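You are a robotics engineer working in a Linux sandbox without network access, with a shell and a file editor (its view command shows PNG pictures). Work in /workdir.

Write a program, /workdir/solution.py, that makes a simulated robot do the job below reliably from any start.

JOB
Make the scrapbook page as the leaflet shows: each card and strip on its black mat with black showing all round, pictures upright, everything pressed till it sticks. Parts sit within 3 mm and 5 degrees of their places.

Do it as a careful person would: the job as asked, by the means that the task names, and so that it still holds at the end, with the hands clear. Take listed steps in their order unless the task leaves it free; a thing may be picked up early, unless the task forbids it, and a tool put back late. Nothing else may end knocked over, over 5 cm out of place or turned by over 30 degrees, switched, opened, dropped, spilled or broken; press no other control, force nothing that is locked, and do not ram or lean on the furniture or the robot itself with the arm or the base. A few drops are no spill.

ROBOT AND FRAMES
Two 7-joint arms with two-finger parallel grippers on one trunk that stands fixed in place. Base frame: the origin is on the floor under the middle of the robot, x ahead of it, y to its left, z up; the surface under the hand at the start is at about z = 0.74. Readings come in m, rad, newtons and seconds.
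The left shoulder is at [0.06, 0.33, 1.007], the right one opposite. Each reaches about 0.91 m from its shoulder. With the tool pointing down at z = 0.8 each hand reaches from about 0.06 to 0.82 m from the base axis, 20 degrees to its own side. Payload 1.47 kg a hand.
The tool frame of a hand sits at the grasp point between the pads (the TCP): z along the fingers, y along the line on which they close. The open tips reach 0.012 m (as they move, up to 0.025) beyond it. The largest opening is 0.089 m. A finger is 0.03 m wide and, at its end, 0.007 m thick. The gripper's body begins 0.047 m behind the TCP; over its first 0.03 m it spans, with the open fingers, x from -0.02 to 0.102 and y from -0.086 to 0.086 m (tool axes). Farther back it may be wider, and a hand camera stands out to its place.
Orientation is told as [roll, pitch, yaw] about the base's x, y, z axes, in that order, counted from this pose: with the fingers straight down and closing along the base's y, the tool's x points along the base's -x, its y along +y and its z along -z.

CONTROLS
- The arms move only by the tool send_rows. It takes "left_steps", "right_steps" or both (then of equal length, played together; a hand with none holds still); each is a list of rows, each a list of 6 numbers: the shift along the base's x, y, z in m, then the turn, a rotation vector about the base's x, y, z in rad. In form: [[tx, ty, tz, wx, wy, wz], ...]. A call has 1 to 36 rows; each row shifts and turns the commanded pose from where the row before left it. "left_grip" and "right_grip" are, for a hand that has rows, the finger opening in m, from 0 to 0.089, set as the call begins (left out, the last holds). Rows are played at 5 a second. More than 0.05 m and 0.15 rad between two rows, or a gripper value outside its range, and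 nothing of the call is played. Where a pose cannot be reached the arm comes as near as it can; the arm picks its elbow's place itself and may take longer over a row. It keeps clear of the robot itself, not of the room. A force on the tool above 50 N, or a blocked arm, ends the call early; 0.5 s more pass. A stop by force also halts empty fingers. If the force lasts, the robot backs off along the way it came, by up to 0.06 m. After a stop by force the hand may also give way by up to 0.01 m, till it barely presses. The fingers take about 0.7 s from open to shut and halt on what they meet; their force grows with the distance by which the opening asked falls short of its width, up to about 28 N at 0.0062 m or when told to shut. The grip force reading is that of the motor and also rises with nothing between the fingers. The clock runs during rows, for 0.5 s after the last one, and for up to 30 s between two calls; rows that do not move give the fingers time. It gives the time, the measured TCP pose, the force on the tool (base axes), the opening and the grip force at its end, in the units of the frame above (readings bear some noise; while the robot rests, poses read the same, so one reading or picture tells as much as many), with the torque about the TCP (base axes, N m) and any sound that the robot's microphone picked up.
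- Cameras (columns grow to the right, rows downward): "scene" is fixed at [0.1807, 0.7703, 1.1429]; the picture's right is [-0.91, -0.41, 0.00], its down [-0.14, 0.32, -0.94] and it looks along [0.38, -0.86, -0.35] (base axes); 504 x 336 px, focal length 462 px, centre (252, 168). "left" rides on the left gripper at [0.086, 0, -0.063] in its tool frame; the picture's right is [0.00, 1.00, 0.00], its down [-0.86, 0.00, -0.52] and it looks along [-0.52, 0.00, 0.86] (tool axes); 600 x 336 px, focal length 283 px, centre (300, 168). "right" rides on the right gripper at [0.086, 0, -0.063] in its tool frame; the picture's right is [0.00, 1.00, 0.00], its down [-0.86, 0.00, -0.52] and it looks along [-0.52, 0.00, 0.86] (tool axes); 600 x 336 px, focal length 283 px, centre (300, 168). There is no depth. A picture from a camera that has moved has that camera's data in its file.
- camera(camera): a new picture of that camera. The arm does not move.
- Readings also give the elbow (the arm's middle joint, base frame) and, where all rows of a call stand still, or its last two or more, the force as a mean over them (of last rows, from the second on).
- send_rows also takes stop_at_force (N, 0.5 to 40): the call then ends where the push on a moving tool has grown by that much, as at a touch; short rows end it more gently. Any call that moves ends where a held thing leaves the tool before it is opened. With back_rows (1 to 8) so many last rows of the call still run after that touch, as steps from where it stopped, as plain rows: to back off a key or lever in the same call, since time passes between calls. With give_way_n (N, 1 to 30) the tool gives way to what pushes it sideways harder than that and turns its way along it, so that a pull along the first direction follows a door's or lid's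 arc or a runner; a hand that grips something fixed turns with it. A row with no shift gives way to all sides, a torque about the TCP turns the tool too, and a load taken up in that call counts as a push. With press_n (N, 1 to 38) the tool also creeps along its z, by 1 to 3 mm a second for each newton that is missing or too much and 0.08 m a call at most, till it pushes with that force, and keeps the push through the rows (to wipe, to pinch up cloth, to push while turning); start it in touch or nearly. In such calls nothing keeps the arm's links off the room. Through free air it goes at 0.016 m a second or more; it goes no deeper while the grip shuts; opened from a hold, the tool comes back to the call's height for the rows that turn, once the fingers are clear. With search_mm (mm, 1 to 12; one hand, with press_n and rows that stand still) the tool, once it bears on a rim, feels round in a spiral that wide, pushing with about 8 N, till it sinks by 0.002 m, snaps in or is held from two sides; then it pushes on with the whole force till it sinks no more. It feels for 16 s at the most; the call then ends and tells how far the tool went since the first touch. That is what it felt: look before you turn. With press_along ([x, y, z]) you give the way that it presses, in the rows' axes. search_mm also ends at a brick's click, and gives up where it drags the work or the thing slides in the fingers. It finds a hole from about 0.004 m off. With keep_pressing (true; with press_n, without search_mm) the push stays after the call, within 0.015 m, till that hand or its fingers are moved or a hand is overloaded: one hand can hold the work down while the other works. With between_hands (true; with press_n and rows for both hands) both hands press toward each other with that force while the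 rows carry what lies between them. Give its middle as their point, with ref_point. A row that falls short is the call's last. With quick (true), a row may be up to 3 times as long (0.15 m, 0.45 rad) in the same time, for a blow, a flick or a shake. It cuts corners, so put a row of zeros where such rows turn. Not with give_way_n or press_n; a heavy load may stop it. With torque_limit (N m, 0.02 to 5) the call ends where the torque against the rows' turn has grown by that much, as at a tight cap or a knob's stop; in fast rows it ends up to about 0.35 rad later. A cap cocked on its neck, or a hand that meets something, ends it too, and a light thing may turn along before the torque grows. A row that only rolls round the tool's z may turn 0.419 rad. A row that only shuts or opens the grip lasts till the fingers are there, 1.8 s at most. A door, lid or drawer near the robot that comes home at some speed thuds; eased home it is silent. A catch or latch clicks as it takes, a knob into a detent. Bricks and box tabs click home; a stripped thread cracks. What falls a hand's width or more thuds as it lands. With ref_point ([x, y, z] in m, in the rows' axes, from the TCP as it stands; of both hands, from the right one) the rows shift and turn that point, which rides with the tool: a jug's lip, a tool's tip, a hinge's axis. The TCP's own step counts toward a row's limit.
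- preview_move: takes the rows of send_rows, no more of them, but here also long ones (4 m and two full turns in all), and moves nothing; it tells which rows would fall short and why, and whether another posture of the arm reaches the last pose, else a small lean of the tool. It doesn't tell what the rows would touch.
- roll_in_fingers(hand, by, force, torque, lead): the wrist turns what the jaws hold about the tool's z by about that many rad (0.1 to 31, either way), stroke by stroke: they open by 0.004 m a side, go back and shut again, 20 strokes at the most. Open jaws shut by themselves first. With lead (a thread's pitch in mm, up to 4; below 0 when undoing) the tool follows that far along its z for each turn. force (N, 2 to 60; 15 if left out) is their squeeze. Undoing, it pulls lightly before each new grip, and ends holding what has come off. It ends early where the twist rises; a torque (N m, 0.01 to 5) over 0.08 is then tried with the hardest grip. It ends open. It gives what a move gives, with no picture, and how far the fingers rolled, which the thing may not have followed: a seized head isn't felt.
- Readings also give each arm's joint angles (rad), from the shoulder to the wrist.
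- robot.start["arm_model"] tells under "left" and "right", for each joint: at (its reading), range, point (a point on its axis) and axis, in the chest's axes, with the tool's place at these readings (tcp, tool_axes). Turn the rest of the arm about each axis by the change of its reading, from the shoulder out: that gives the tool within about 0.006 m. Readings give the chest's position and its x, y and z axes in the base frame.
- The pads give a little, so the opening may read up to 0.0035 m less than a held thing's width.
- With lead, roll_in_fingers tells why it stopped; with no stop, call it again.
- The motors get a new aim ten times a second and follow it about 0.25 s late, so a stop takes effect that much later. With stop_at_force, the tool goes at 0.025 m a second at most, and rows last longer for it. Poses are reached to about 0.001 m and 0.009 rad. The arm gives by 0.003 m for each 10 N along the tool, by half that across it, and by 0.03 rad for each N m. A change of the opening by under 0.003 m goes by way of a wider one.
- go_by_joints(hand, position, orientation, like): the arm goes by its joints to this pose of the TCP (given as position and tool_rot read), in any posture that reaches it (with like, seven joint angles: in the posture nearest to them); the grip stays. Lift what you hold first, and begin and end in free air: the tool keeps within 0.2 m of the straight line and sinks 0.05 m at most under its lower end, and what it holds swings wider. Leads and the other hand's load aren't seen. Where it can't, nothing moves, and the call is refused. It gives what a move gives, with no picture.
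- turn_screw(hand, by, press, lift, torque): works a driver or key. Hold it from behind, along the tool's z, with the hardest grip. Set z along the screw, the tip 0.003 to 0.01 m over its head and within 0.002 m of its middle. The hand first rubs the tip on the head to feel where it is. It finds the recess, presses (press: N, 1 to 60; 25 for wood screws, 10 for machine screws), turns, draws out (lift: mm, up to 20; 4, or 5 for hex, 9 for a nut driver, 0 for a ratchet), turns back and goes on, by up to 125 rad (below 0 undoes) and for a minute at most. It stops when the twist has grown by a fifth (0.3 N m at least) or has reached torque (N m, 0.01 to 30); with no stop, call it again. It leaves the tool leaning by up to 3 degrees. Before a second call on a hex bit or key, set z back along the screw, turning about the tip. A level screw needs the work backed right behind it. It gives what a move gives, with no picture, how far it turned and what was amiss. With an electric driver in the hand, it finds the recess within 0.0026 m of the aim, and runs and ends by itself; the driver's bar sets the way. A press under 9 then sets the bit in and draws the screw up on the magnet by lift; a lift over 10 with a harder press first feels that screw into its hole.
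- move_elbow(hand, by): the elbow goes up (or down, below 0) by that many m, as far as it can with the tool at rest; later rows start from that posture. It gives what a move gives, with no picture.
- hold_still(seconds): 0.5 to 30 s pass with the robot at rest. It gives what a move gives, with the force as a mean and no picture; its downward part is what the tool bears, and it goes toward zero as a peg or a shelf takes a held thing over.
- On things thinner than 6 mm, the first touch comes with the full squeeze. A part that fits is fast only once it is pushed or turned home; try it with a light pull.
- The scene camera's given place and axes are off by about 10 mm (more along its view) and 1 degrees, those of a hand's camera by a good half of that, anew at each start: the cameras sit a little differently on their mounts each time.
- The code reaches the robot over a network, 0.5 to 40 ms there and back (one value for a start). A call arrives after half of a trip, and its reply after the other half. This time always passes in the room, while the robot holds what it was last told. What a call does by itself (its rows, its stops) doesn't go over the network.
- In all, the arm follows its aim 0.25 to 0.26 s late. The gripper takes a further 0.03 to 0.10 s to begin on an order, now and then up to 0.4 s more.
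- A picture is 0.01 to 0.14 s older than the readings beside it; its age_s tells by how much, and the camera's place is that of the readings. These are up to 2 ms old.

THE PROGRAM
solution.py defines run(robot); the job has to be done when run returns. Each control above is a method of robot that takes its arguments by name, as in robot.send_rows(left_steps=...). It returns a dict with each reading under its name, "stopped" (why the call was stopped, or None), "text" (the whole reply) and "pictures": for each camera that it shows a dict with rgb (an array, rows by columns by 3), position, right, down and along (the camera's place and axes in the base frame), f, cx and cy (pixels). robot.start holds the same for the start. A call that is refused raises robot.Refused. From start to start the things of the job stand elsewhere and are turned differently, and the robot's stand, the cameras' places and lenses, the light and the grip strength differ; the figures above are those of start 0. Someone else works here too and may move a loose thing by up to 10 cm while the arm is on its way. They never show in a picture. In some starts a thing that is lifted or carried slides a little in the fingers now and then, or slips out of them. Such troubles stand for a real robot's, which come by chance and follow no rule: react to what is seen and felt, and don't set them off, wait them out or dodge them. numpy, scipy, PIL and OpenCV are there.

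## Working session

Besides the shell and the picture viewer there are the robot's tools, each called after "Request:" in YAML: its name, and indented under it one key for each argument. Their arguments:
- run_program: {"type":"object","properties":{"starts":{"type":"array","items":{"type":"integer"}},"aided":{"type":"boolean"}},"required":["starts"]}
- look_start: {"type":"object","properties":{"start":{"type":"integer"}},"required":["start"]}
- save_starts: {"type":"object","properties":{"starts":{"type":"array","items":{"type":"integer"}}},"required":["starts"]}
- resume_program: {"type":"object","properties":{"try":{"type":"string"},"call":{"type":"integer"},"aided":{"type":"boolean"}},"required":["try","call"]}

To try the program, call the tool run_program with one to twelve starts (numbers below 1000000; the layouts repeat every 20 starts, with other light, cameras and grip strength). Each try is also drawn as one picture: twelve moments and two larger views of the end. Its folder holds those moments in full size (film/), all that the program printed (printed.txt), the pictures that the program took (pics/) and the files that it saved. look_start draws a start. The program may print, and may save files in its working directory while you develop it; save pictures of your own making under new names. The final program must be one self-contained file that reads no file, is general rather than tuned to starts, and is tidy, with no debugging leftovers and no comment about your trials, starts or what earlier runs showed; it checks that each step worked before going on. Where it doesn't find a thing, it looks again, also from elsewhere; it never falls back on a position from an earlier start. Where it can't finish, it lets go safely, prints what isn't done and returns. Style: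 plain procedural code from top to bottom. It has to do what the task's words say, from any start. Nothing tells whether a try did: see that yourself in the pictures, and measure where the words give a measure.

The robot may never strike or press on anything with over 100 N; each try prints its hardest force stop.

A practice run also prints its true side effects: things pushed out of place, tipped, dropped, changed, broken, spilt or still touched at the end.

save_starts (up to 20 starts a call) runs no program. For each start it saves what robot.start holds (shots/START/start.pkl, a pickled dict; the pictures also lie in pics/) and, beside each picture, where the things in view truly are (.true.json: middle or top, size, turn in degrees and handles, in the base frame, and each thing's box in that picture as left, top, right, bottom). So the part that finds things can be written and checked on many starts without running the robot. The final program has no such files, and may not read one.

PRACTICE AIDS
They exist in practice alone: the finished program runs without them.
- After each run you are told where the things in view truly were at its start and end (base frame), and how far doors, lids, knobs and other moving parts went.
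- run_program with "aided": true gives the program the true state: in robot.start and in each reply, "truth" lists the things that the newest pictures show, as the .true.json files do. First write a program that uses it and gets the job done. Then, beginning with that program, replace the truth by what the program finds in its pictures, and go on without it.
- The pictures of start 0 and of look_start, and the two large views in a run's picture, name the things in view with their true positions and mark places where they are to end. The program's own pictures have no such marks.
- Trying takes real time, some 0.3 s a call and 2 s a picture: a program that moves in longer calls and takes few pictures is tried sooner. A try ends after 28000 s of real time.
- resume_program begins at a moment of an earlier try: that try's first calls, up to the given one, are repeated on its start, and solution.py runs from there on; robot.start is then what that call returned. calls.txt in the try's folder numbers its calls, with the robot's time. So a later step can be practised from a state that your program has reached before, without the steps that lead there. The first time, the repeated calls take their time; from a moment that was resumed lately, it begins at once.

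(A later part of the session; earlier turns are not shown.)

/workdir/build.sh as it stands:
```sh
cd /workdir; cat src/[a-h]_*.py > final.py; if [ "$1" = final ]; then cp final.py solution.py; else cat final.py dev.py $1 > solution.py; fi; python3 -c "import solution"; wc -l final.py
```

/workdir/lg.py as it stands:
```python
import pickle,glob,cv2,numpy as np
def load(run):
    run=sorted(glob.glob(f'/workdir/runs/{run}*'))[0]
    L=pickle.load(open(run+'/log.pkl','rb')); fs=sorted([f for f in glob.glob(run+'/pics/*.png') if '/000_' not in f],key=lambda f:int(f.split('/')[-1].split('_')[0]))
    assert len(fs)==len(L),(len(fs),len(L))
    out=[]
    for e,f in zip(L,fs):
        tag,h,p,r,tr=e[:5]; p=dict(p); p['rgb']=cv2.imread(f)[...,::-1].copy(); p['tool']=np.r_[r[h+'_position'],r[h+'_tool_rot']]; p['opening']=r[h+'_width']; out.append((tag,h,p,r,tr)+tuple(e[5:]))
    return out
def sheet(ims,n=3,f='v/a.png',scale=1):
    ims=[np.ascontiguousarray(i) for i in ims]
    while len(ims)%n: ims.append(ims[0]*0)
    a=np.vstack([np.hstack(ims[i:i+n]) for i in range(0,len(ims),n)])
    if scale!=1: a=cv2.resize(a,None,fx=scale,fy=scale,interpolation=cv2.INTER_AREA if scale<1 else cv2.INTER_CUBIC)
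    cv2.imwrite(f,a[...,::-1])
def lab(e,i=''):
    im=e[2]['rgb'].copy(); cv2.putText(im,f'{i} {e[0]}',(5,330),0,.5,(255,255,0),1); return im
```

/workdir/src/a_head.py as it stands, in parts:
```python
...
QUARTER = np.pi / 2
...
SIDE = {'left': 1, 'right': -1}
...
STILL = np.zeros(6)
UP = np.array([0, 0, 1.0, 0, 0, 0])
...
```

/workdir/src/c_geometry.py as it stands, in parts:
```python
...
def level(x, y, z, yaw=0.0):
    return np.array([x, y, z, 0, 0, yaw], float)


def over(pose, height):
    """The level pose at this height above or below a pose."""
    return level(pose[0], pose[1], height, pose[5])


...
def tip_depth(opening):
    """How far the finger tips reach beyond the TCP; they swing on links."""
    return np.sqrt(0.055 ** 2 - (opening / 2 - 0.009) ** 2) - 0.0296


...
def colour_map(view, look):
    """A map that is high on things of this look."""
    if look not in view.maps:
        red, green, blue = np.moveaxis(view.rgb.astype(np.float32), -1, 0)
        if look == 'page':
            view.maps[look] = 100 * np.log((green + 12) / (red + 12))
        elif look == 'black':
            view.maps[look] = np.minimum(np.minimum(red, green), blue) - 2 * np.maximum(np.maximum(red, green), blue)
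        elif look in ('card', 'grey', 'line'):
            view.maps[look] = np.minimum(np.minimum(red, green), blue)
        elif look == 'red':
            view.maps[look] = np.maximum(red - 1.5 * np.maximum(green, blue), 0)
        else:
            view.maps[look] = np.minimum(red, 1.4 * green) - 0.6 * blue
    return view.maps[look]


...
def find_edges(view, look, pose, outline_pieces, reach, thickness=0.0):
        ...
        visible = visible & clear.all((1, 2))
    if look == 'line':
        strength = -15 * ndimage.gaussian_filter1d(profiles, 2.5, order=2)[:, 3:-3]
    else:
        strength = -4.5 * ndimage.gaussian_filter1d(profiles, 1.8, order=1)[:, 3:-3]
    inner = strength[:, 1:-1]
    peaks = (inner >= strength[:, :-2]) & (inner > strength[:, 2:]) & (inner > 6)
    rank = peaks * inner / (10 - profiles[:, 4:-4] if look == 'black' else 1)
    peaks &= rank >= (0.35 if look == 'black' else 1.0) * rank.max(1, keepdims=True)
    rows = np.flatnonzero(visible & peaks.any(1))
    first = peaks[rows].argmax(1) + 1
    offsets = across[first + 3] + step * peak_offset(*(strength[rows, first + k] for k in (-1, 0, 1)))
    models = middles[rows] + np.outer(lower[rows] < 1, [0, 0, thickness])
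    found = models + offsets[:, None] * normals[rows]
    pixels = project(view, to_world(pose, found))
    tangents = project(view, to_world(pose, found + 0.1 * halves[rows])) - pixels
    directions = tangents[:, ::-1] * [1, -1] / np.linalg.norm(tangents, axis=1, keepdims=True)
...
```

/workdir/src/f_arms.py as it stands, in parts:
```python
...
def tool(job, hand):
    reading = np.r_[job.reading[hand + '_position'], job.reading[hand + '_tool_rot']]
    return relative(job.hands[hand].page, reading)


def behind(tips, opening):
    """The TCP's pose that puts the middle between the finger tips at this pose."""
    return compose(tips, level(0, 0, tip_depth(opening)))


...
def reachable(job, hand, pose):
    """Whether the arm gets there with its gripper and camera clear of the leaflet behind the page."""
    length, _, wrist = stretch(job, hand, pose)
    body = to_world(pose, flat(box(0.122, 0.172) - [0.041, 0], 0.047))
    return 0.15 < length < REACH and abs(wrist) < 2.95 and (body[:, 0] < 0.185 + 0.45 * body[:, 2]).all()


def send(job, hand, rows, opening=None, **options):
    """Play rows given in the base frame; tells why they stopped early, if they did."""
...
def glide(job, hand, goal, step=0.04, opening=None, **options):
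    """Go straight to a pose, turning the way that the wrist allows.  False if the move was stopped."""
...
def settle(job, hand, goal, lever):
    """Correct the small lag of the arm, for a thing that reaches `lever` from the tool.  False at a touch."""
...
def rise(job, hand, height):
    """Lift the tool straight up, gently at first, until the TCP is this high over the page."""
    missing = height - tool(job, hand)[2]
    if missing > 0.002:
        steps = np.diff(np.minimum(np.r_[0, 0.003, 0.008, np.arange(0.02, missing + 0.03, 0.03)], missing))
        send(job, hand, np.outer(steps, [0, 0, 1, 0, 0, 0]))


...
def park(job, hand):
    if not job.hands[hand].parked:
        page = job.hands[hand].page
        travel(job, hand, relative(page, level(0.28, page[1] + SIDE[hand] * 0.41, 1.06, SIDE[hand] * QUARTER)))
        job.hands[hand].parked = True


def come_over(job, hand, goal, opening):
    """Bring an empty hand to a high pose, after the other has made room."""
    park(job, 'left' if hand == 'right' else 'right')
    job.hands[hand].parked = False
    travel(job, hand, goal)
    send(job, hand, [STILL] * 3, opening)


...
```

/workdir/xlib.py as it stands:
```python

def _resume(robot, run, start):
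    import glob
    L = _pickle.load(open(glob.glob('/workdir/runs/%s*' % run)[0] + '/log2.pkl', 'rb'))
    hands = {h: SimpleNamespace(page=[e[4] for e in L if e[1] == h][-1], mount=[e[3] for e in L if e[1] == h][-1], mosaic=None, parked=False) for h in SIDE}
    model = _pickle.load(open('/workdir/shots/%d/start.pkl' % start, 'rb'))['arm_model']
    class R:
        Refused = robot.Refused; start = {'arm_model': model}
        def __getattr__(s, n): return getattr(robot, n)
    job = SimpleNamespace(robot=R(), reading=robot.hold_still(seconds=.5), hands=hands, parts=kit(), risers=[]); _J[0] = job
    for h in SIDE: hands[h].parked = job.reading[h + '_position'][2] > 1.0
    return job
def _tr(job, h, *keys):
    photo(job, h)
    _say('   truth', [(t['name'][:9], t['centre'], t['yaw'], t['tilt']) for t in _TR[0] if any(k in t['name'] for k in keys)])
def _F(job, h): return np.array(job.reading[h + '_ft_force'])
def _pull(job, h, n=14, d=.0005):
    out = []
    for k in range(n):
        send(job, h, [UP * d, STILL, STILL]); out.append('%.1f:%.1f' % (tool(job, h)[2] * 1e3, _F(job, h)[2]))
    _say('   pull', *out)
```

```bash
cd /workdir; python3 - <<'EOF'
def sub(f,a,b):
    s=open(f).read(); assert s.count(a)==1,(f,a,s.count(a)); open(f,'w').write(s.replace(a,b))
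sub('src/c_geometry.py',"view.maps[look] = np.minimum(np.minimum(red, green), blue) - 2 * np.maximum(np.maximum(red, green), blue)",
"""soft = cv2.GaussianBlur(view.rgb.astype(np.float32), (0, 0), 0.7)
            view.maps[look] = -soft.max(-1) - 80 * np.ptp(soft, axis=-1) / (soft.max(-1) + 10)""")
EOF
python3 ev.py mat,broad,thin show; sed -i 's/(0.35 if look/(0.5 if look/' src/c_geometry.py;  python3 ev.py mat,broad,thin show
```

```text
broad check 18 none 0 med [ 0.  -0.1 -0.2  0.2 10. ] sd [0.28, 0.37, 0.48, 0.26] minshare 10.0 >1.6: 0
broad lay 8 none 0 med [ 0.3 -0.5 -0.7  0.1  9.9] sd [0.16, 0.42, 0.48, 0.25] minshare 8.0 >1.6: 0
broad pick 36 none 0 med [ 0.   0.2 -0.3  0.1 10. ] sd [0.24, 0.53, 0.61, 0.14] minshare 0.0 >1.6: 0
mat check 60 none 0 med [ 0.2 -0.5 -0.6  0.1 10. ] sd [0.46, 0.55, 0.26, 0.28] minshare 7.5 >1.6: 0
mat lay 36 none 0 med [ 0.1 -0.5 -0.5  0.1 10. ] sd [0.35, 0.57, 0.36, 0.25] minshare 7.5 >1.6: 0
mat pick 136 none 4 med [ 0.1 -0.8 -1.5  0.  10. ] sd [0.29, 0.58, 0.81, 0.18] minshare 7.8 >1.6: 0
thin check 20 none 0 med [-0.1  0.3 -0.2  0.1 10. ] sd [0.33, 0.35, 0.17, 0.31] minshare 9.6 >1.6: 0
thin lay 18 none 0 med [ 0.1 -0.1 -0.3  0.2  9.9] sd [0.33, 0.35, 0.19, 0.32] minshare 6.7 >1.6: 0
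thin pick 36 none 0 med [ 0.   0.4 -0.4  0.1 10. ] sd [0.28, 0.6, 0.72, 0.1] minshare 9.5 >1.6: 3
016 35 pick mat None
016 36 pick mat None
broad check 18 none 0 med [ 0.  -0.1 -0.2  0.2 10. ] sd [0.28, 0.37, 0.48, 0.26] minshare 10.0 >1.6: 0
broad lay 8 none 0 med [ 0.3 -0.5 -0.7  0.1  9.9] sd [0.16, 0.42, 0.48, 0.25] minshare 8.0 >1.6: 0
broad pick 36 none 0 med [ 0.   0.2 -0.3  0.1 10. ] sd [0.24, 0.53, 0.61, 0.14] minshare 0.0 >1.6: 0
mat check 60 none 0 med [ 0.2 -0.5 -0.6  0.1 10. ] sd [0.46, 0.55, 0.26, 0.28] minshare 7.5 >1.6: 0
mat lay 36 none 0 med [ 0.1 -0.5 -0.5  0.1 10. ] sd [0.35, 0.57, 0.36, 0.25] minshare 7.5 >1.6: 0
mat pick 136 none 4 med [ 0.1 -0.8 -1.5  0.  10. ] sd [0.29, 0.58, 0.81, 0.18] minshare 7.8 >1.6: 0
thin check 20 none 0 med [-0.1  0.3 -0.2  0.1 10. ] sd [0.33, 0.35, 0.17, 0.31] minshare 9.6 >1.6: 0
thin lay 18 none 0 med [ 0.1 -0.1 -0.3  0.2  9.9] sd [0.33, 0.35, 0.19, 0.32] minshare 6.7 >1.6: 0
thin pick 36 none 0 med [ 0.   0.4 -0.4  0.1 10. ] sd [0.28, 0.6, 0.72, 0.1] minshare 9.5 >1.6: 3
016 35 pick mat None
016 36 pick mat None
```

```bash
cd /workdir; sed -i 's/(0.5 if look/(0.4 if look/; s/- 80 \* np.ptp(soft, axis=-1) \/ (soft.max(-1) + 10)/- 45 * np.ptp(soft, axis=-1) \/ (soft.max(-1) + 5)/' src/c_geometry.py;  python3 ev.py mat,broad,thin show; python3 ev.py beach,motto,hills,grey,orange,aeroplane,compass,star
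```

```text
broad check 18 none 0 med [ 0.  -0.1 -0.2  0.2 10. ] sd [0.28, 0.36, 0.49, 0.26] minshare 9.0 >1.6: 0
broad lay 8 none 0 med [ 0.4 -0.5 -0.7  0.1  9.9] sd [0.17, 0.41, 0.47, 0.24] minshare 8.0 >1.6: 0
broad pick 36 none 0 med [ 0.   0.2 -0.2  0.1 10. ] sd [0.24, 0.47, 0.54, 0.14] minshare 0.0 >1.6: 0
mat check 60 none 2 med [ 0.2 -0.5 -0.5  0.1 10. ] sd [0.44, 0.48, 0.24, 0.29] minshare 10.0 >1.6: 0
mat lay 36 none 0 med [ 0.1 -0.6 -0.4  0.1 10. ] sd [0.34, 0.54, 0.36, 0.24] minshare 8.3 >1.6: 0
mat pick 136 none 6 med [ 0.1 -0.6 -1.2  0.  10. ] sd [0.3, 0.49, 0.65, 0.18] minshare 9.2 >1.6: 0
thin check 20 none 0 med [-0.1  0.3 -0.1  0.1 10. ] sd [0.33, 0.35, 0.19, 0.32] minshare 9.8 >1.6: 0
thin lay 18 none 4 med [ 0.2 -0.1 -0.2  0.   9.9] sd [0.28, 0.39, 0.19, 0.33] minshare 7.2 >1.6: 0
thin pick 36 none 0 med [ 0.   0.4 -0.3  0.1 10. ] sd [0.27, 0.59, 0.66, 0.1] minshare 9.8 >1.6: 3
016 32 pick mat None
016 35 pick mat None
016 36 pick mat None
017_start0 52 lay thin None
017_start7 49 lay thin None
023 22 check mat None
aeroplane check 38 none 0 med [ 0.1 -0.2 -0.3  0.2 10. ] sd [0.46, 0.39, 0.12, 0.31] minshare 10.0 >1.6: 0
aeroplane lay 28 none 0 med [ 0.  -0.5 -0.4  0.1  9. ] sd [0.46, 0.47, 0.25, 0.33] minshare 8.1 >1.6: 0
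aeroplane pick 92 none 0 med [-0.  -0.3 -1.1  0.2 10. ] sd [0.53, 0.73, 0.99, 0.2] minshare 8.4 >1.6: 4
beach check 20 none 0 med [-0.1 -0.2  0.2  0.1 10. ] sd [0.43, 0.44, 0.17, 0.22] minshare 10.0 >1.6: 0
beach lay 8 none 0 med [ 0.1  0.  -0.6  0.3 10. ] sd [0.3, 0.42, 0.53, 0.14] minshare 10.0 >1.6: 0
beach pick 68 none 0 med [ 0.1  0.   0.1  0.2 10. ] sd [0.36, 0.46, 0.61, 0.25] minshare 10.0 >1.6: 0
compass check 20 none 0 med [ 0.1  0.1  0.   0.1 10. ] sd [0.37, 0.36, 0.03, 0.24] minshare 9.2 >1.6: 0
compass lay 16 none 0 med [ 0.1  0.2 -0.   0.1  8.2] sd [0.37, 0.34, 0.19, 0.54] minshare 4.4 >1.6: 0
compass pick 36 none 0 med [ 0.   0.2  0.4  0.2 10. ] sd [0.49, 0.28, 0.6, 0.19] minshare 8.9 >1.6: 0
grey check 18 none 0 med [-0.1  0.1  0.2 -0.  10. ] sd [0.47, 0.24, 0.26, 0.14] minshare 10.0 >1.6: 0
grey lay 18 none 0 med [-0.1 -0.1  0.1 -0.  10. ] sd [0.39, 0.41, 0.28, 0.24] minshare 6.2 >1.6: 0
grey pick 36 none 0 med [ 0.   0.2  0.2  0.1 10. ] sd [0.26, 0.24, 0.49, 0.17] minshare 10.0 >1.6: 0
hills check 18 none 0 med [ 0.3  0.2  0.1 -0.1 10. ] sd [0.31, 0.3, 0.21, 0.17] minshare 10.0 >1.6: 0
hills lay 10 none 0 med [ 0.1 -0.6 -0.3  0.2 10. ] sd [0.21, 0.26, 0.18, 0.22] minshare 10.0 >1.6: 0
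hills pick 32 none 0 med [-0.2  0.3  0.4  0.  10. ] sd [0.39, 0.36, 0.58, 0.16] minshare 10.0 >1.6: 0
motto check 18 none 0 med [ 0.1  0.1  0.3  0.1 10. ] sd [0.26, 0.35, 0.2, 0.3] minshare 10.0 >1.6: 0
motto lay 12 none 0 med [-0.1  0.   0.3  0.2 10. ] sd [0.31, 0.5, 0.22, 0.36] minshare 9.4 >1.6: 0
motto pick 32 none 0 med [-0.2  0.2  0.3  0.1 10. ] sd [0.29, 0.42, 0.67, 0.23] minshare 10.0 >1.6: 0
orange check 20 none 0 med [-0.2  0.2  0.1  0.1 10. ] sd [0.49, 0.24, 0.18, 0.18] minshare 10.0 >1.6: 0
orange lay 16 none 0 med [ 0.  -0.3 -0.   0.2  9.5] sd [0.31, 0.2, 0.28, 0.19] minshare 8.6 >1.6: 0
orange pick 36 none 0 med [ 0.1 -0.   0.3  0.1 10. ] sd [0.29, 0.38, 0.57, 0.11] minshare 10.0 >1.6: 0
star check 14 none 0 med [ 0.1 -0.1  0.   0.1 10. ] sd [0.21, 0.36, 0.02, 0.29] minshare 10.0 >1.6: 0
star lay 12 none 0 med [-0.   0.3  0.   0.1 10. ] sd [0.33, 0.25, 0.07, 0.19] minshare 7.9 >1.6: 0
star pick 80 none 0 med [ 0.4  0.2 -0.  -0.3 10. ] sd [0.41, 0.36, 0.56, 0.28] minshare 9.4 >1.6: 0
```

```bash
cd /workdir; sed -i 's/(0.4 if look/(0.35 if look/; s/- 45 \* np.ptp(soft, axis=-1) \/ (soft.max(-1) + 5)/- 80 * np.ptp(soft, axis=-1) \/ (soft.max(-1) + 10)/' src/c_geometry.py; tail -4 runs/023*/calls.txt; cat > x1.py <<'EOF'
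exec(open('/workdir/xlib.py').read())
def _push(job, part, way):
    way = np.array(way, float); ext = (part.outline @ -way).max()
    yaw = QUARTER if way[0] else 0
    spot = level(*(part.place - way * (ext + 0.007 + 0.0035)), part.base + 0.0013, yaw)
    for h, t in [(h, t) for h in sorted(SIDE, key=lambda h: job.hands[h].parked) for t in (0, np.pi)]:
        s = spot + [0, 0, 0, 0, 0, t]
        if reachable(job, h, behind(s, 0)): break
    come_over(job, h, over(s, .11), 0); glide(job, h, behind(s, 0) + UP * .012); settle(job, h, behind(s, 0) + UP * .012, .01)
    glide(job, h, behind(s, 0), .001, stop_at_force=2); settle(job, h, behind(s, 0), .01); a = tool(job, h)
    r = send(job, h, [np.r_[way * .00025, 0, 0, 0, 0]] * 26, stop_at_force=1.8)
    job.reading = job.robot.hold_still(seconds=1)
    print(part.name, h, 'STOPPED' if r else 'free', 'went %.1f' % (np.dot(tool(job, h)[:2] - a[:2], way) * 1e3), _F(job, h), 'tip z %.1f' % ((tool(job, h)[2] - tip_depth(0)) * 1e3))
    send(job, h, [np.r_[-way * .003, 0, 0, 0, 0]]); rise(job, h, .11)
def _run(robot):
    job = _resume(robot, '023', 7)
    for part in job.parts[5:] + job.parts[:5]:
        _push(job, part, {'aeroplane': (0, -1), 'compass': (0, 1), 'star': (0, -1)}.get(part.name, (1, 0)))
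    for h in SIDE: park(job, h)
EOF
sh build.sh x1.py
```

```text
825 1100.7 s hold_still
826 1100.7 s camera
827 1102.8 s send_rows
828 1105.2 s go_by_joints
1009 final.py
```

Request:
resume_program:
  try: "023_start7"
  call: 828
  aided: true

```text
start 7: the program ran to its end; ended at 1376 s after 171 calls; force stops 0; side effects: none; picture: runs/024_start7/film.png
truly, at the start (base frame, m): thin black strip middle [0.62, 0.335, 0.756], turned 0.0 degrees; orange pattern strip middle [0.62, 0.28, 0.756], turned 0.0 degrees; small black mat middle [0.695, -0.242, 0.756], turned -90.0 degrees; small beach print middle [0.695, -0.128, 0.756], turned -90.0 degrees; small black mat middle [0.585, -0.242, 0.756], turned -90.0 degrees; motto card middle [0.585, -0.128, 0.756], turned -90.0 degrees; small black mat middle [0.475, -0.242, 0.756], turned -90.0 degrees; small hills print middle [0.475, -0.128, 0.756], turned -90.0 degrees; broad black strip middle [0.62, 0.464, 0.756], turned 0.0 degrees; grey marbled band middle [0.62, 0.396, 0.756], turned 0.0 degrees; gold chipboard star middle [0.462, 0.295, 0.757], turned -90.0 degrees; brown chipboard compass middle [0.46, 0.365, 0.756], turned -90.0 degrees; red chipboard aeroplane middle [0.46, 0.435, 0.757], turned -90.0 degrees; polka-dot album page middle [0.58, 0.09, 0.747], turned -90.0 degrees; pink project board middle [0.58, 0.09, 0.747], turned -90.0 degrees
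truly, at the end (base frame, m): thin black strip middle [0.666, 0.089, 0.75], turned -90.0 degrees; orange pattern strip middle [0.666, 0.09, 0.754], turned -90.0 degrees; small black mat middle [0.591, -0.005, 0.75], turned -90.0 degrees; small beach print middle [0.591, 0.183, 0.754], turned -91.0 degrees; small black mat middle [0.591, 0.09, 0.75], turned -90.0 degrees; motto card middle [0.592, 0.09, 0.754], turned -90.0 degrees; small black mat middle [0.59, 0.184, 0.75], turned -90.0 degrees; small hills print middle [0.591, -0.004, 0.754], turned -90.0 degrees; broad black strip middle [0.511, 0.09, 0.75], turned -90.0 degrees; grey marbled band middle [0.511, 0.089, 0.754], turned -90.0 degrees; gold chipboard star middle [0.462, 0.295, 0.757], turned -90.0 degrees; brown chipboard compass middle [0.456, 0.323, 0.756], turned -12.0 degrees; red chipboard aeroplane middle [0.708, -0.026, 0.75], turned -89.0 degrees
thin black strip left STOPPED went 3.4 [-0.3  0.5  0.9] tip z 1.9
```

```bash
cd /workdir; grep -v "settle True" $(ls -d runs/* | tail -1)/out.txt | cut -c1-150
```

```text
beach print left STOPPED went 4.6 [-1.7 -0.8  2. ] tip z 6.6
motto card left free went 4.6 [ 0.4  0.3 -0.3] tip z 6.1
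hills print left STOPPED went 4.0 [0.2 0.1 2.1] tip z 6.7
grey band left free went 4.8 [ 0.1 -0.3 -0.8] tip z 5.8
orange strip left STOPPED went 3.8 [-0.6  0.5  3.2] tip z 5.0
1214    TRAVEL SHORT [127.  -83.8 110.    0.    0.    0. ] [121.7 -81.6 110.1  -0.2  -0.4   3. ]
aeroplane left free went 2.9 [ 0.3 -0.3 -0.1] tip z 1.2
compass left free went 4.9 [ 0.4 -0.9  0.9] tip z 1.5
star left free went 5.6 [-0.7  0.1 -0.3] tip z 1.4
left mat left STOPPED went 4.4 [-0.3  0.   0.6] tip z 2.1
middle mat left STOPPED went 3.4 [-0.2 -0.4  0.8] tip z 0.8
right mat left STOPPED went 5.0 [ 0.4 -0.1 -0.2] tip z 2.6
broad black strip left STOPPED went 5.5 [-1.8  0.2  3.3] tip z 2.2
thin black strip left STOPPED went 3.4 [-0.3  0.5  0.9] tip z 1.9
```

```bash
cd /workdir; cat > xpush.py <<'EOF'

def _push(job, part):
    way = np.array({'aeroplane': (0, 1), 'compass': (0, -1), 'star': (0, 1), 'broad': (-1, 0), 'grey': (-1, 0)}.get(part.name.split()[0], (1, 0)), float)
    ext = part.outline @ way; w = np.ptp(ext) + 0.012
    spot = level(*(part.place + way * (ext.max() + ext.min()) / 2), part.base + 0.001, QUARTER if way[0] else 0)
    for h, t in [(h, t) for h in sorted(SIDE, key=lambda h: job.hands[h].parked) for t in (0, np.pi)]:
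        s = behind(spot + [0, 0, 0, 0, 0, t], w)
        if reachable(job, h, s): break
    come_over(job, h, over(s, .11), w); glide(job, h, s + UP * .012); settle(job, h, s + UP * .012, .01)
    glide(job, h, s, .001, stop_at_force=2); settle(job, h, s, .01); a = tool(job, h); out = []
    for n, f in ((48, 1.8), (14, 12), (12, 1.8)):
        r = None
        for k in range(0, n, 24):
            r = r or send(job, h, [np.r_[way * .00025, 0, 0, 0, 0]] * min(24, n - k), stop_at_force=f)
        job.reading = job.robot.hold_still(seconds=1)
        out.append('%s %.1f %s z%.1f' % ('STOP' if r else 'free', np.dot(tool(job, h)[:2] - a[:2], way) * 1e3, np.array(job.reading[h + '_ft_force']), (tool(job, h)[2] - tip_depth(w)) * 1e3))
        if not r and n == 48 or part.name not in _CONTROL: break
    print('PUSH', part.name, h, *out, sep=' | ')
    send(job, h, [np.r_[-way * .003, 0, 0, 0, 0]]); rise(job, h, .11)
_CONTROL = ('motto card', 'star', 'grey band')
EOF
cat > x1.py <<'EOF'
exec(open('/workdir/xlib.py').read()); exec(open('/workdir/xpush.py').read())
def _run(robot):
    job = _resume(robot, '023', 7)
    for part in job.parts[5:11] + job.parts[:5]: _push(job, part)
    for h in SIDE: park(job, h)
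EOF
sh build.sh x1.py
```

```text
1009 final.py
```

Request:
resume_program:
  try: "023_start7"
  call: 828
  aided: true

```text
start 7: the program ran to its end; ended at 1390 s after 167 calls; force stops 0; side effects: none; picture: runs/025_start7/film.png
truly, at the start (base frame, m): thin black strip middle [0.62, 0.335, 0.756], turned 0.0 degrees; orange pattern strip middle [0.62, 0.28, 0.756], turned 0.0 degrees; small black mat middle [0.695, -0.242, 0.756], turned -90.0 degrees; small beach print middle [0.695, -0.128, 0.756], turned -90.0 degrees; small black mat middle [0.585, -0.242, 0.756], turned -90.0 degrees; motto card middle [0.585, -0.128, 0.756], turned -90.0 degrees; small black mat middle [0.475, -0.242, 0.756], turned -90.0 degrees; small hills print middle [0.475, -0.128, 0.756], turned -90.0 degrees; broad black strip middle [0.62, 0.464, 0.756], turned 0.0 degrees; grey marbled band middle [0.62, 0.396, 0.756], turned 0.0 degrees; gold chipboard star middle [0.462, 0.295, 0.757], turned -90.0 degrees; brown chipboard compass middle [0.46, 0.365, 0.756], turned -90.0 degrees; red chipboard aeroplane middle [0.46, 0.435, 0.757], turned -90.0 degrees; polka-dot album page middle [0.58, 0.09, 0.747], turned -90.0 degrees; pink project board middle [0.58, 0.09, 0.747], turned -90.0 degrees
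truly, at the end (base frame, m): thin black strip middle [0.665, 0.09, 0.75], turned -90.0 degrees; orange pattern strip middle [0.666, 0.09, 0.754], turned -90.0 degrees; small black mat middle [0.595, -0.005, 0.75], turned -90.0 degrees; small beach print middle [0.591, 0.184, 0.754], turned -90.0 degrees; small black mat middle [0.594, 0.09, 0.75], turned -90.0 degrees; motto card middle [0.597, 0.091, 0.754], turned -90.0 degrees; small black mat middle [0.59, 0.184, 0.75], turned -90.0 degrees; small hills print middle [0.596, -0.005, 0.754], turned -90.0 degrees; broad black strip middle [0.511, 0.091, 0.75], turned -90.0 degrees; grey marbled band middle [0.508, 0.09, 0.754], turned -90.0 degrees; gold chipboard star middle [0.462, 0.295, 0.757], turned -90.0 degrees; brown chipboard compass middle [0.456, 0.323, 0.756], turned -12.0 degrees; red chipboard aeroplane middle [0.707, -0.023, 0.75], turned -89.0 degrees
PUSH | thin black strip | left | STOP 4.8 [ 0.3 -0.6  0.7] z2.0
```

```bash
cd /workdir; grep -v "settle True" $(ls -d runs/* | tail -1)/out.txt | cut -c1-190
```

```text
PUSH | beach print | left | STOP 6.5 [0.1 0.7 0.6] z5.7
PUSH | motto card | left | STOP 6.8 [ 0.3 -0.5 -0.3] z4.7 | free 11.0 [ 0.7 -0.6  2.5] z7.3 | STOP 11.3 [-0.3  0.5  3.9] z7.1
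PUSH | hills print | left | STOP 8.0 [-0.5  0.   0.5] z4.3
PUSH | grey band | left | free 10.0 [-0.3  0.2  0.4] z4.9
PUSH | orange strip | left | STOP 4.5 [-0.2  0.5 -0.3] z5.9
PUSH | aeroplane | right | STOP 6.9 [ 0.7 -0.1  2.3] z2.2
PUSH | left mat | left | STOP 5.8 [ 1.  -0.2  2.9] z3.3
PUSH | middle mat | left | STOP 8.5 [-0.8 -0.1 -0.9] z0.1
PUSH | right mat | left | free 9.5 [-0.7  0.  -0.1] z-0.0
PUSH | broad black strip | left | STOP 0.3 [ 0.  -0.3  1.4] z-0.1
PUSH | thin black strip | left | STOP 4.8 [ 0.3 -0.6  0.7] z2.0
```

```bash
cd /workdir; cat > xpush2.py <<'EOF'

def _trace(job, part, way, gap=0.002, n=22, step=.00025, dz=0.001, off=0):
    way = np.array(way, float)
    ext = part.outline @ way; w = min(np.ptp(ext) + 0.014, .089)
    spot = level(*(part.place + way * (ext.min() - gap + w / 2) + off * way[::-1]), part.base + dz, QUARTER if way[0] else 0)
    for h, t in [(h, t) for h in sorted(SIDE, key=lambda h: job.hands[h].parked) for t in (0, np.pi)]:
        s = behind(spot + [0, 0, 0, 0, 0, t], w)
        if reachable(job, h, s): break
    come_over(job, h, over(s, .11), w); glide(job, h, s + UP * .012); settle(job, h, s + UP * .012, .01); settle(job, h, s + UP * .006, .01)
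    glide(job, h, s, .001, stop_at_force=2); a = s; out = []
    job.reading = job.robot.hold_still(seconds=2); f0 = np.array(job.reading[h + '_ft_force'])
    for k in range(n):
        send(job, h, [np.r_[way * step, 0, 0, 0, 0]] + [STILL] * 5)
        f = np.array(job.reading[h + '_ft_force']) - f0
        out.append('%.1f/%.1f:%.1f,%.1f' % (np.dot(tool(job, h)[:2] - a[:2], way) * 1e3, (tool(job, h)[2] - tip_depth(w) - part.base) * 1e3, -f[:2] @ way, f[2]))
    print('TRACE', part.name, h, *out)
    send(job, h, [np.r_[-way * .003, 0, 0, 0, 0]]); rise(job, h, .11)
EOF
cat > x1.py <<'EOF'
exec(open('/workdir/xlib.py').read()); exec(open('/workdir/xpush2.py').read())
def _run(robot):
    job = _resume(robot, '023', 7); P = job.parts
    _trace(job, P[8], (-1, 0)); _trace(job, P[7], (1, 0)); _trace(job, P[6], (1, 0)); _trace(job, P[9], (1, 0))
    print(job.reading['text'])
    for h in SIDE: park(job, h)
    print('end')
EOF
sh build.sh x1.py
```

```text
1009 final.py
```

Request:
resume_program:
  try: "023_start7"
  call: 828
  aided: true

```text
start 7: the program ran to its end; ended at 1334 s after 149 calls; force stops 0; side effects: none; picture: runs/026_start7/film.png
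truly, at the start (base frame, m): thin black strip middle [0.62, 0.335, 0.756], turned 0.0 degrees; orange pattern strip middle [0.62, 0.28, 0.756], turned 0.0 degrees; small black mat middle [0.695, -0.242, 0.756], turned -90.0 degrees; small beach print middle [0.695, -0.128, 0.756], turned -90.0 degrees; small black mat middle [0.585, -0.242, 0.756], turned -90.0 degrees; motto card middle [0.585, -0.128, 0.756], turned -90.0 degrees; small black mat middle [0.475, -0.242, 0.756], turned -90.0 degrees; small hills print middle [0.475, -0.128, 0.756], turned -90.0 degrees; broad black strip middle [0.62, 0.464, 0.756], turned 0.0 degrees; grey marbled band middle [0.62, 0.396, 0.756], turned 0.0 degrees; gold chipboard star middle [0.462, 0.295, 0.757], turned -90.0 degrees; brown chipboard compass middle [0.46, 0.365, 0.756], turned -90.0 degrees; red chipboard aeroplane middle [0.46, 0.435, 0.757], turned -90.0 degrees; polka-dot album page middle [0.58, 0.09, 0.747], turned -90.0 degrees; pink project board middle [0.58, 0.09, 0.747], turned -90.0 degrees
truly, at the end (base frame, m): thin black strip middle [0.666, 0.09, 0.75], turned -90.0 degrees; orange pattern strip middle [0.666, 0.091, 0.754], turned -90.0 degrees; small black mat middle [0.594, -0.004, 0.75], turned -90.0 degrees; small beach print middle [0.591, 0.184, 0.754], turned -91.0 degrees; small black mat middle [0.591, 0.09, 0.75], turned -90.0 degrees; motto card middle [0.593, 0.091, 0.754], turned -90.0 degrees; small black mat middle [0.59, 0.184, 0.75], turned -90.0 degrees; small hills print middle [0.596, -0.004, 0.754], turned -90.0 degrees; broad black strip middle [0.51, 0.091, 0.75], turned -90.0 degrees; grey marbled band middle [0.509, 0.09, 0.754], turned -90.0 degrees; gold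 chipboard star middle [0.462, 0.295, 0.757], turned -90.0 degrees; brown chipboard compass middle [0.456, 0.323, 0.756], turned -12.0 degrees; red chipboard aeroplane middle [0.708, -0.025, 0.75], turned -89.0 degrees
end
```

```bash
cd /workdir; grep -v "settle True" $(ls -d runs/* | tail -1)/out.txt | cut -c1-600
```

```text
TRACE grey band left 0.4/-0.0:-0.2,0.3 0.4/-0.0:0.8,0.8 0.4/-0.0:-0.2,0.7 0.4/-0.0:-0.4,1.4 0.4/-0.0:0.2,0.1 0.9/1.0:-0.6,0.1 1.1/-0.2:1.0,0.6 1.1/-0.2:0.2,0.4 1.1/-0.2:0.0,0.7 1.3/-0.3:-0.6,0.8 2.4/0.8:-0.2,1.5 2.0/-0.3:0.3,1.3 2.8/-0.3:1.2,1.7 3.2/-0.2:0.8,0.8 1.9/1.0:0.2,0.1 2.5/1.1:-0.4,1.2 2.6/0.1:-0.5,0.0 3.4/-0.1:1.1,0.9 3.4/-0.1:0.2,0.1 4.3/0.2:-0.2,0.9 4.3/0.2:0.1,0.3 4.3/0.2:0.3,0.6
TRACE hills print left 1.0/0.8:-1.2,-0.4 1.0/0.8:-0.7,0.0 1.8/1.0:0.4,0.7 1.8/1.0:0.9,-0.5 3.0/1.1:-0.7,0.1 3.0/1.1:0.0,0.6 3.0/1.1:-1.6,0.0 2.6/0.9:-1.1,-1.3 3.0/0.9:-1.1,-0.5 3.0/0.9:-1.7,-0.3 2.9/1.9:-1.2,0.6 3.8/1.0:-1.1,-0.7 3.7/0.9:-0.6,0.1 3.7/0.9:-0.2,-0.9 4.6/1.1:-1.0,0.8 4.3/0.1:-0.1,0.3 4.2/0.9:-0.3,-0.9 4.6/1.0:-1.3,-1.2 4.6/0.9:-0.8,0.6 4.9/-0.1:-0.3,0.8 5.7/0.4:-0.9,-1.1 5.7/0.3:-0.2,0.2
TRACE motto card left -0.0/2.2:-0.8,0.5 -0.0/2.2:-0.8,0.6 0.1/1.3:-1.3,1.3 0.1/1.3:-0.9,0.4 0.1/1.3:-0.5,-0.5 0.9/1.2:-1.3,0.3 0.9/0.2:-1.8,-0.2 1.0/1.4:-0.4,-0.3 1.0/1.4:-1.2,-0.4 1.0/1.4:-0.8,-0.4 1.6/1.2:-0.2,0.5 3.1/1.5:-0.2,0.1 2.2/1.6:-1.0,-0.3 2.2/1.5:-0.6,-0.4 3.2/1.4:-0.6,0.1 2.5/1.3:-0.6,-0.6 2.5/0.3:-0.2,0.3 2.5/0.2:-0.7,0.7 4.0/1.2:-1.2,-0.1 4.1/1.3:-0.8,-0.1 4.1/1.3:-1.1,-0.4 4.1/1.3:-1.8,0.9
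TRACE orange strip left -0.6/1.9:-0.9,0.4 -0.7/1.9:0.1,0.3 0.1/2.8:-1.1,0.8 0.4/3.0:-1.1,0.1 0.4/3.0:-0.8,-0.2 0.2/3.0:-0.6,0.0 0.2/3.0:-1.5,-0.8 1.4/3.2:-0.9,0.0 1.4/3.2:0.5,-0.3 0.6/2.0:-1.6,0.2 0.6/2.0:-1.2,0.0 1.5/1.7:-1.0,0.3 1.9/1.9:-0.6,0.7 2.9/3.4:-1.2,1.9 2.6/3.1:-0.6,3.0 2.6/3.2:-0.4,4.0 2.9/3.3:0.3,3.3 2.9/3.3:-1.3,4.1 2.9/3.3:0.1,3.4 2.9/3.3:-0.3,3.7 2.9/3.3:-0.4,3.6 3.0/3.3:0.8,3.2
t: 1331.2
left_position: [0.6703, 0.0904, 0.8569]
left_tool_rot: [-0.007, 0.003, 1.568]
left_ft_force: [0.5, -1.6, -0.4]
left_wrist_torque: [0.01, -0.01, 0.02]
left_width: 0.0368
left_finger_force: 0.0
left_joint angles: [0.342, 0.744, 0.049, 1.292, -0.037, 1.1, -1.182]
left_elbow: [0.2837, 0.2459, 1.1881]
right_position: [0.2803, -0.3195, 1.0597]
right_tool_rot: [0.002, 0.002, -1.569]
right_ft_force: [0.3, 0.0, 0.0]
right_wrist_torque: [-0.04, 0.01, 0.03]
right_width: 0.0887
right_finger_force: 0.1
right_joint angles: [0.058, -0.906, -0.009, 2.477, -0.003, 1.569, -1.518]
right_elbow: [-0.1378, -0.3408, 1.2275]
left joints allow a turn about the tool's z of: [2.094, -4.538]
chest position: [0.0001, 0.0001, 1.0068]
chest axes: [[1.0, 0.0, -0.0001], [0.0, 1.0, 0.0], [0.0001, 0.0, 1.0]]
end
```

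```bash
cd /workdir; for r in 008 009 010 011 012 013 014 015; do echo "== $r"; cut -c1-200 runs/${r}*/printed.txt | head -24; done
```

```text
== 008
== 009
== 010
== 011
== 012
== 013
== 014
== 015cut: 'runs/012*/printed.txt': No such file or directory
```

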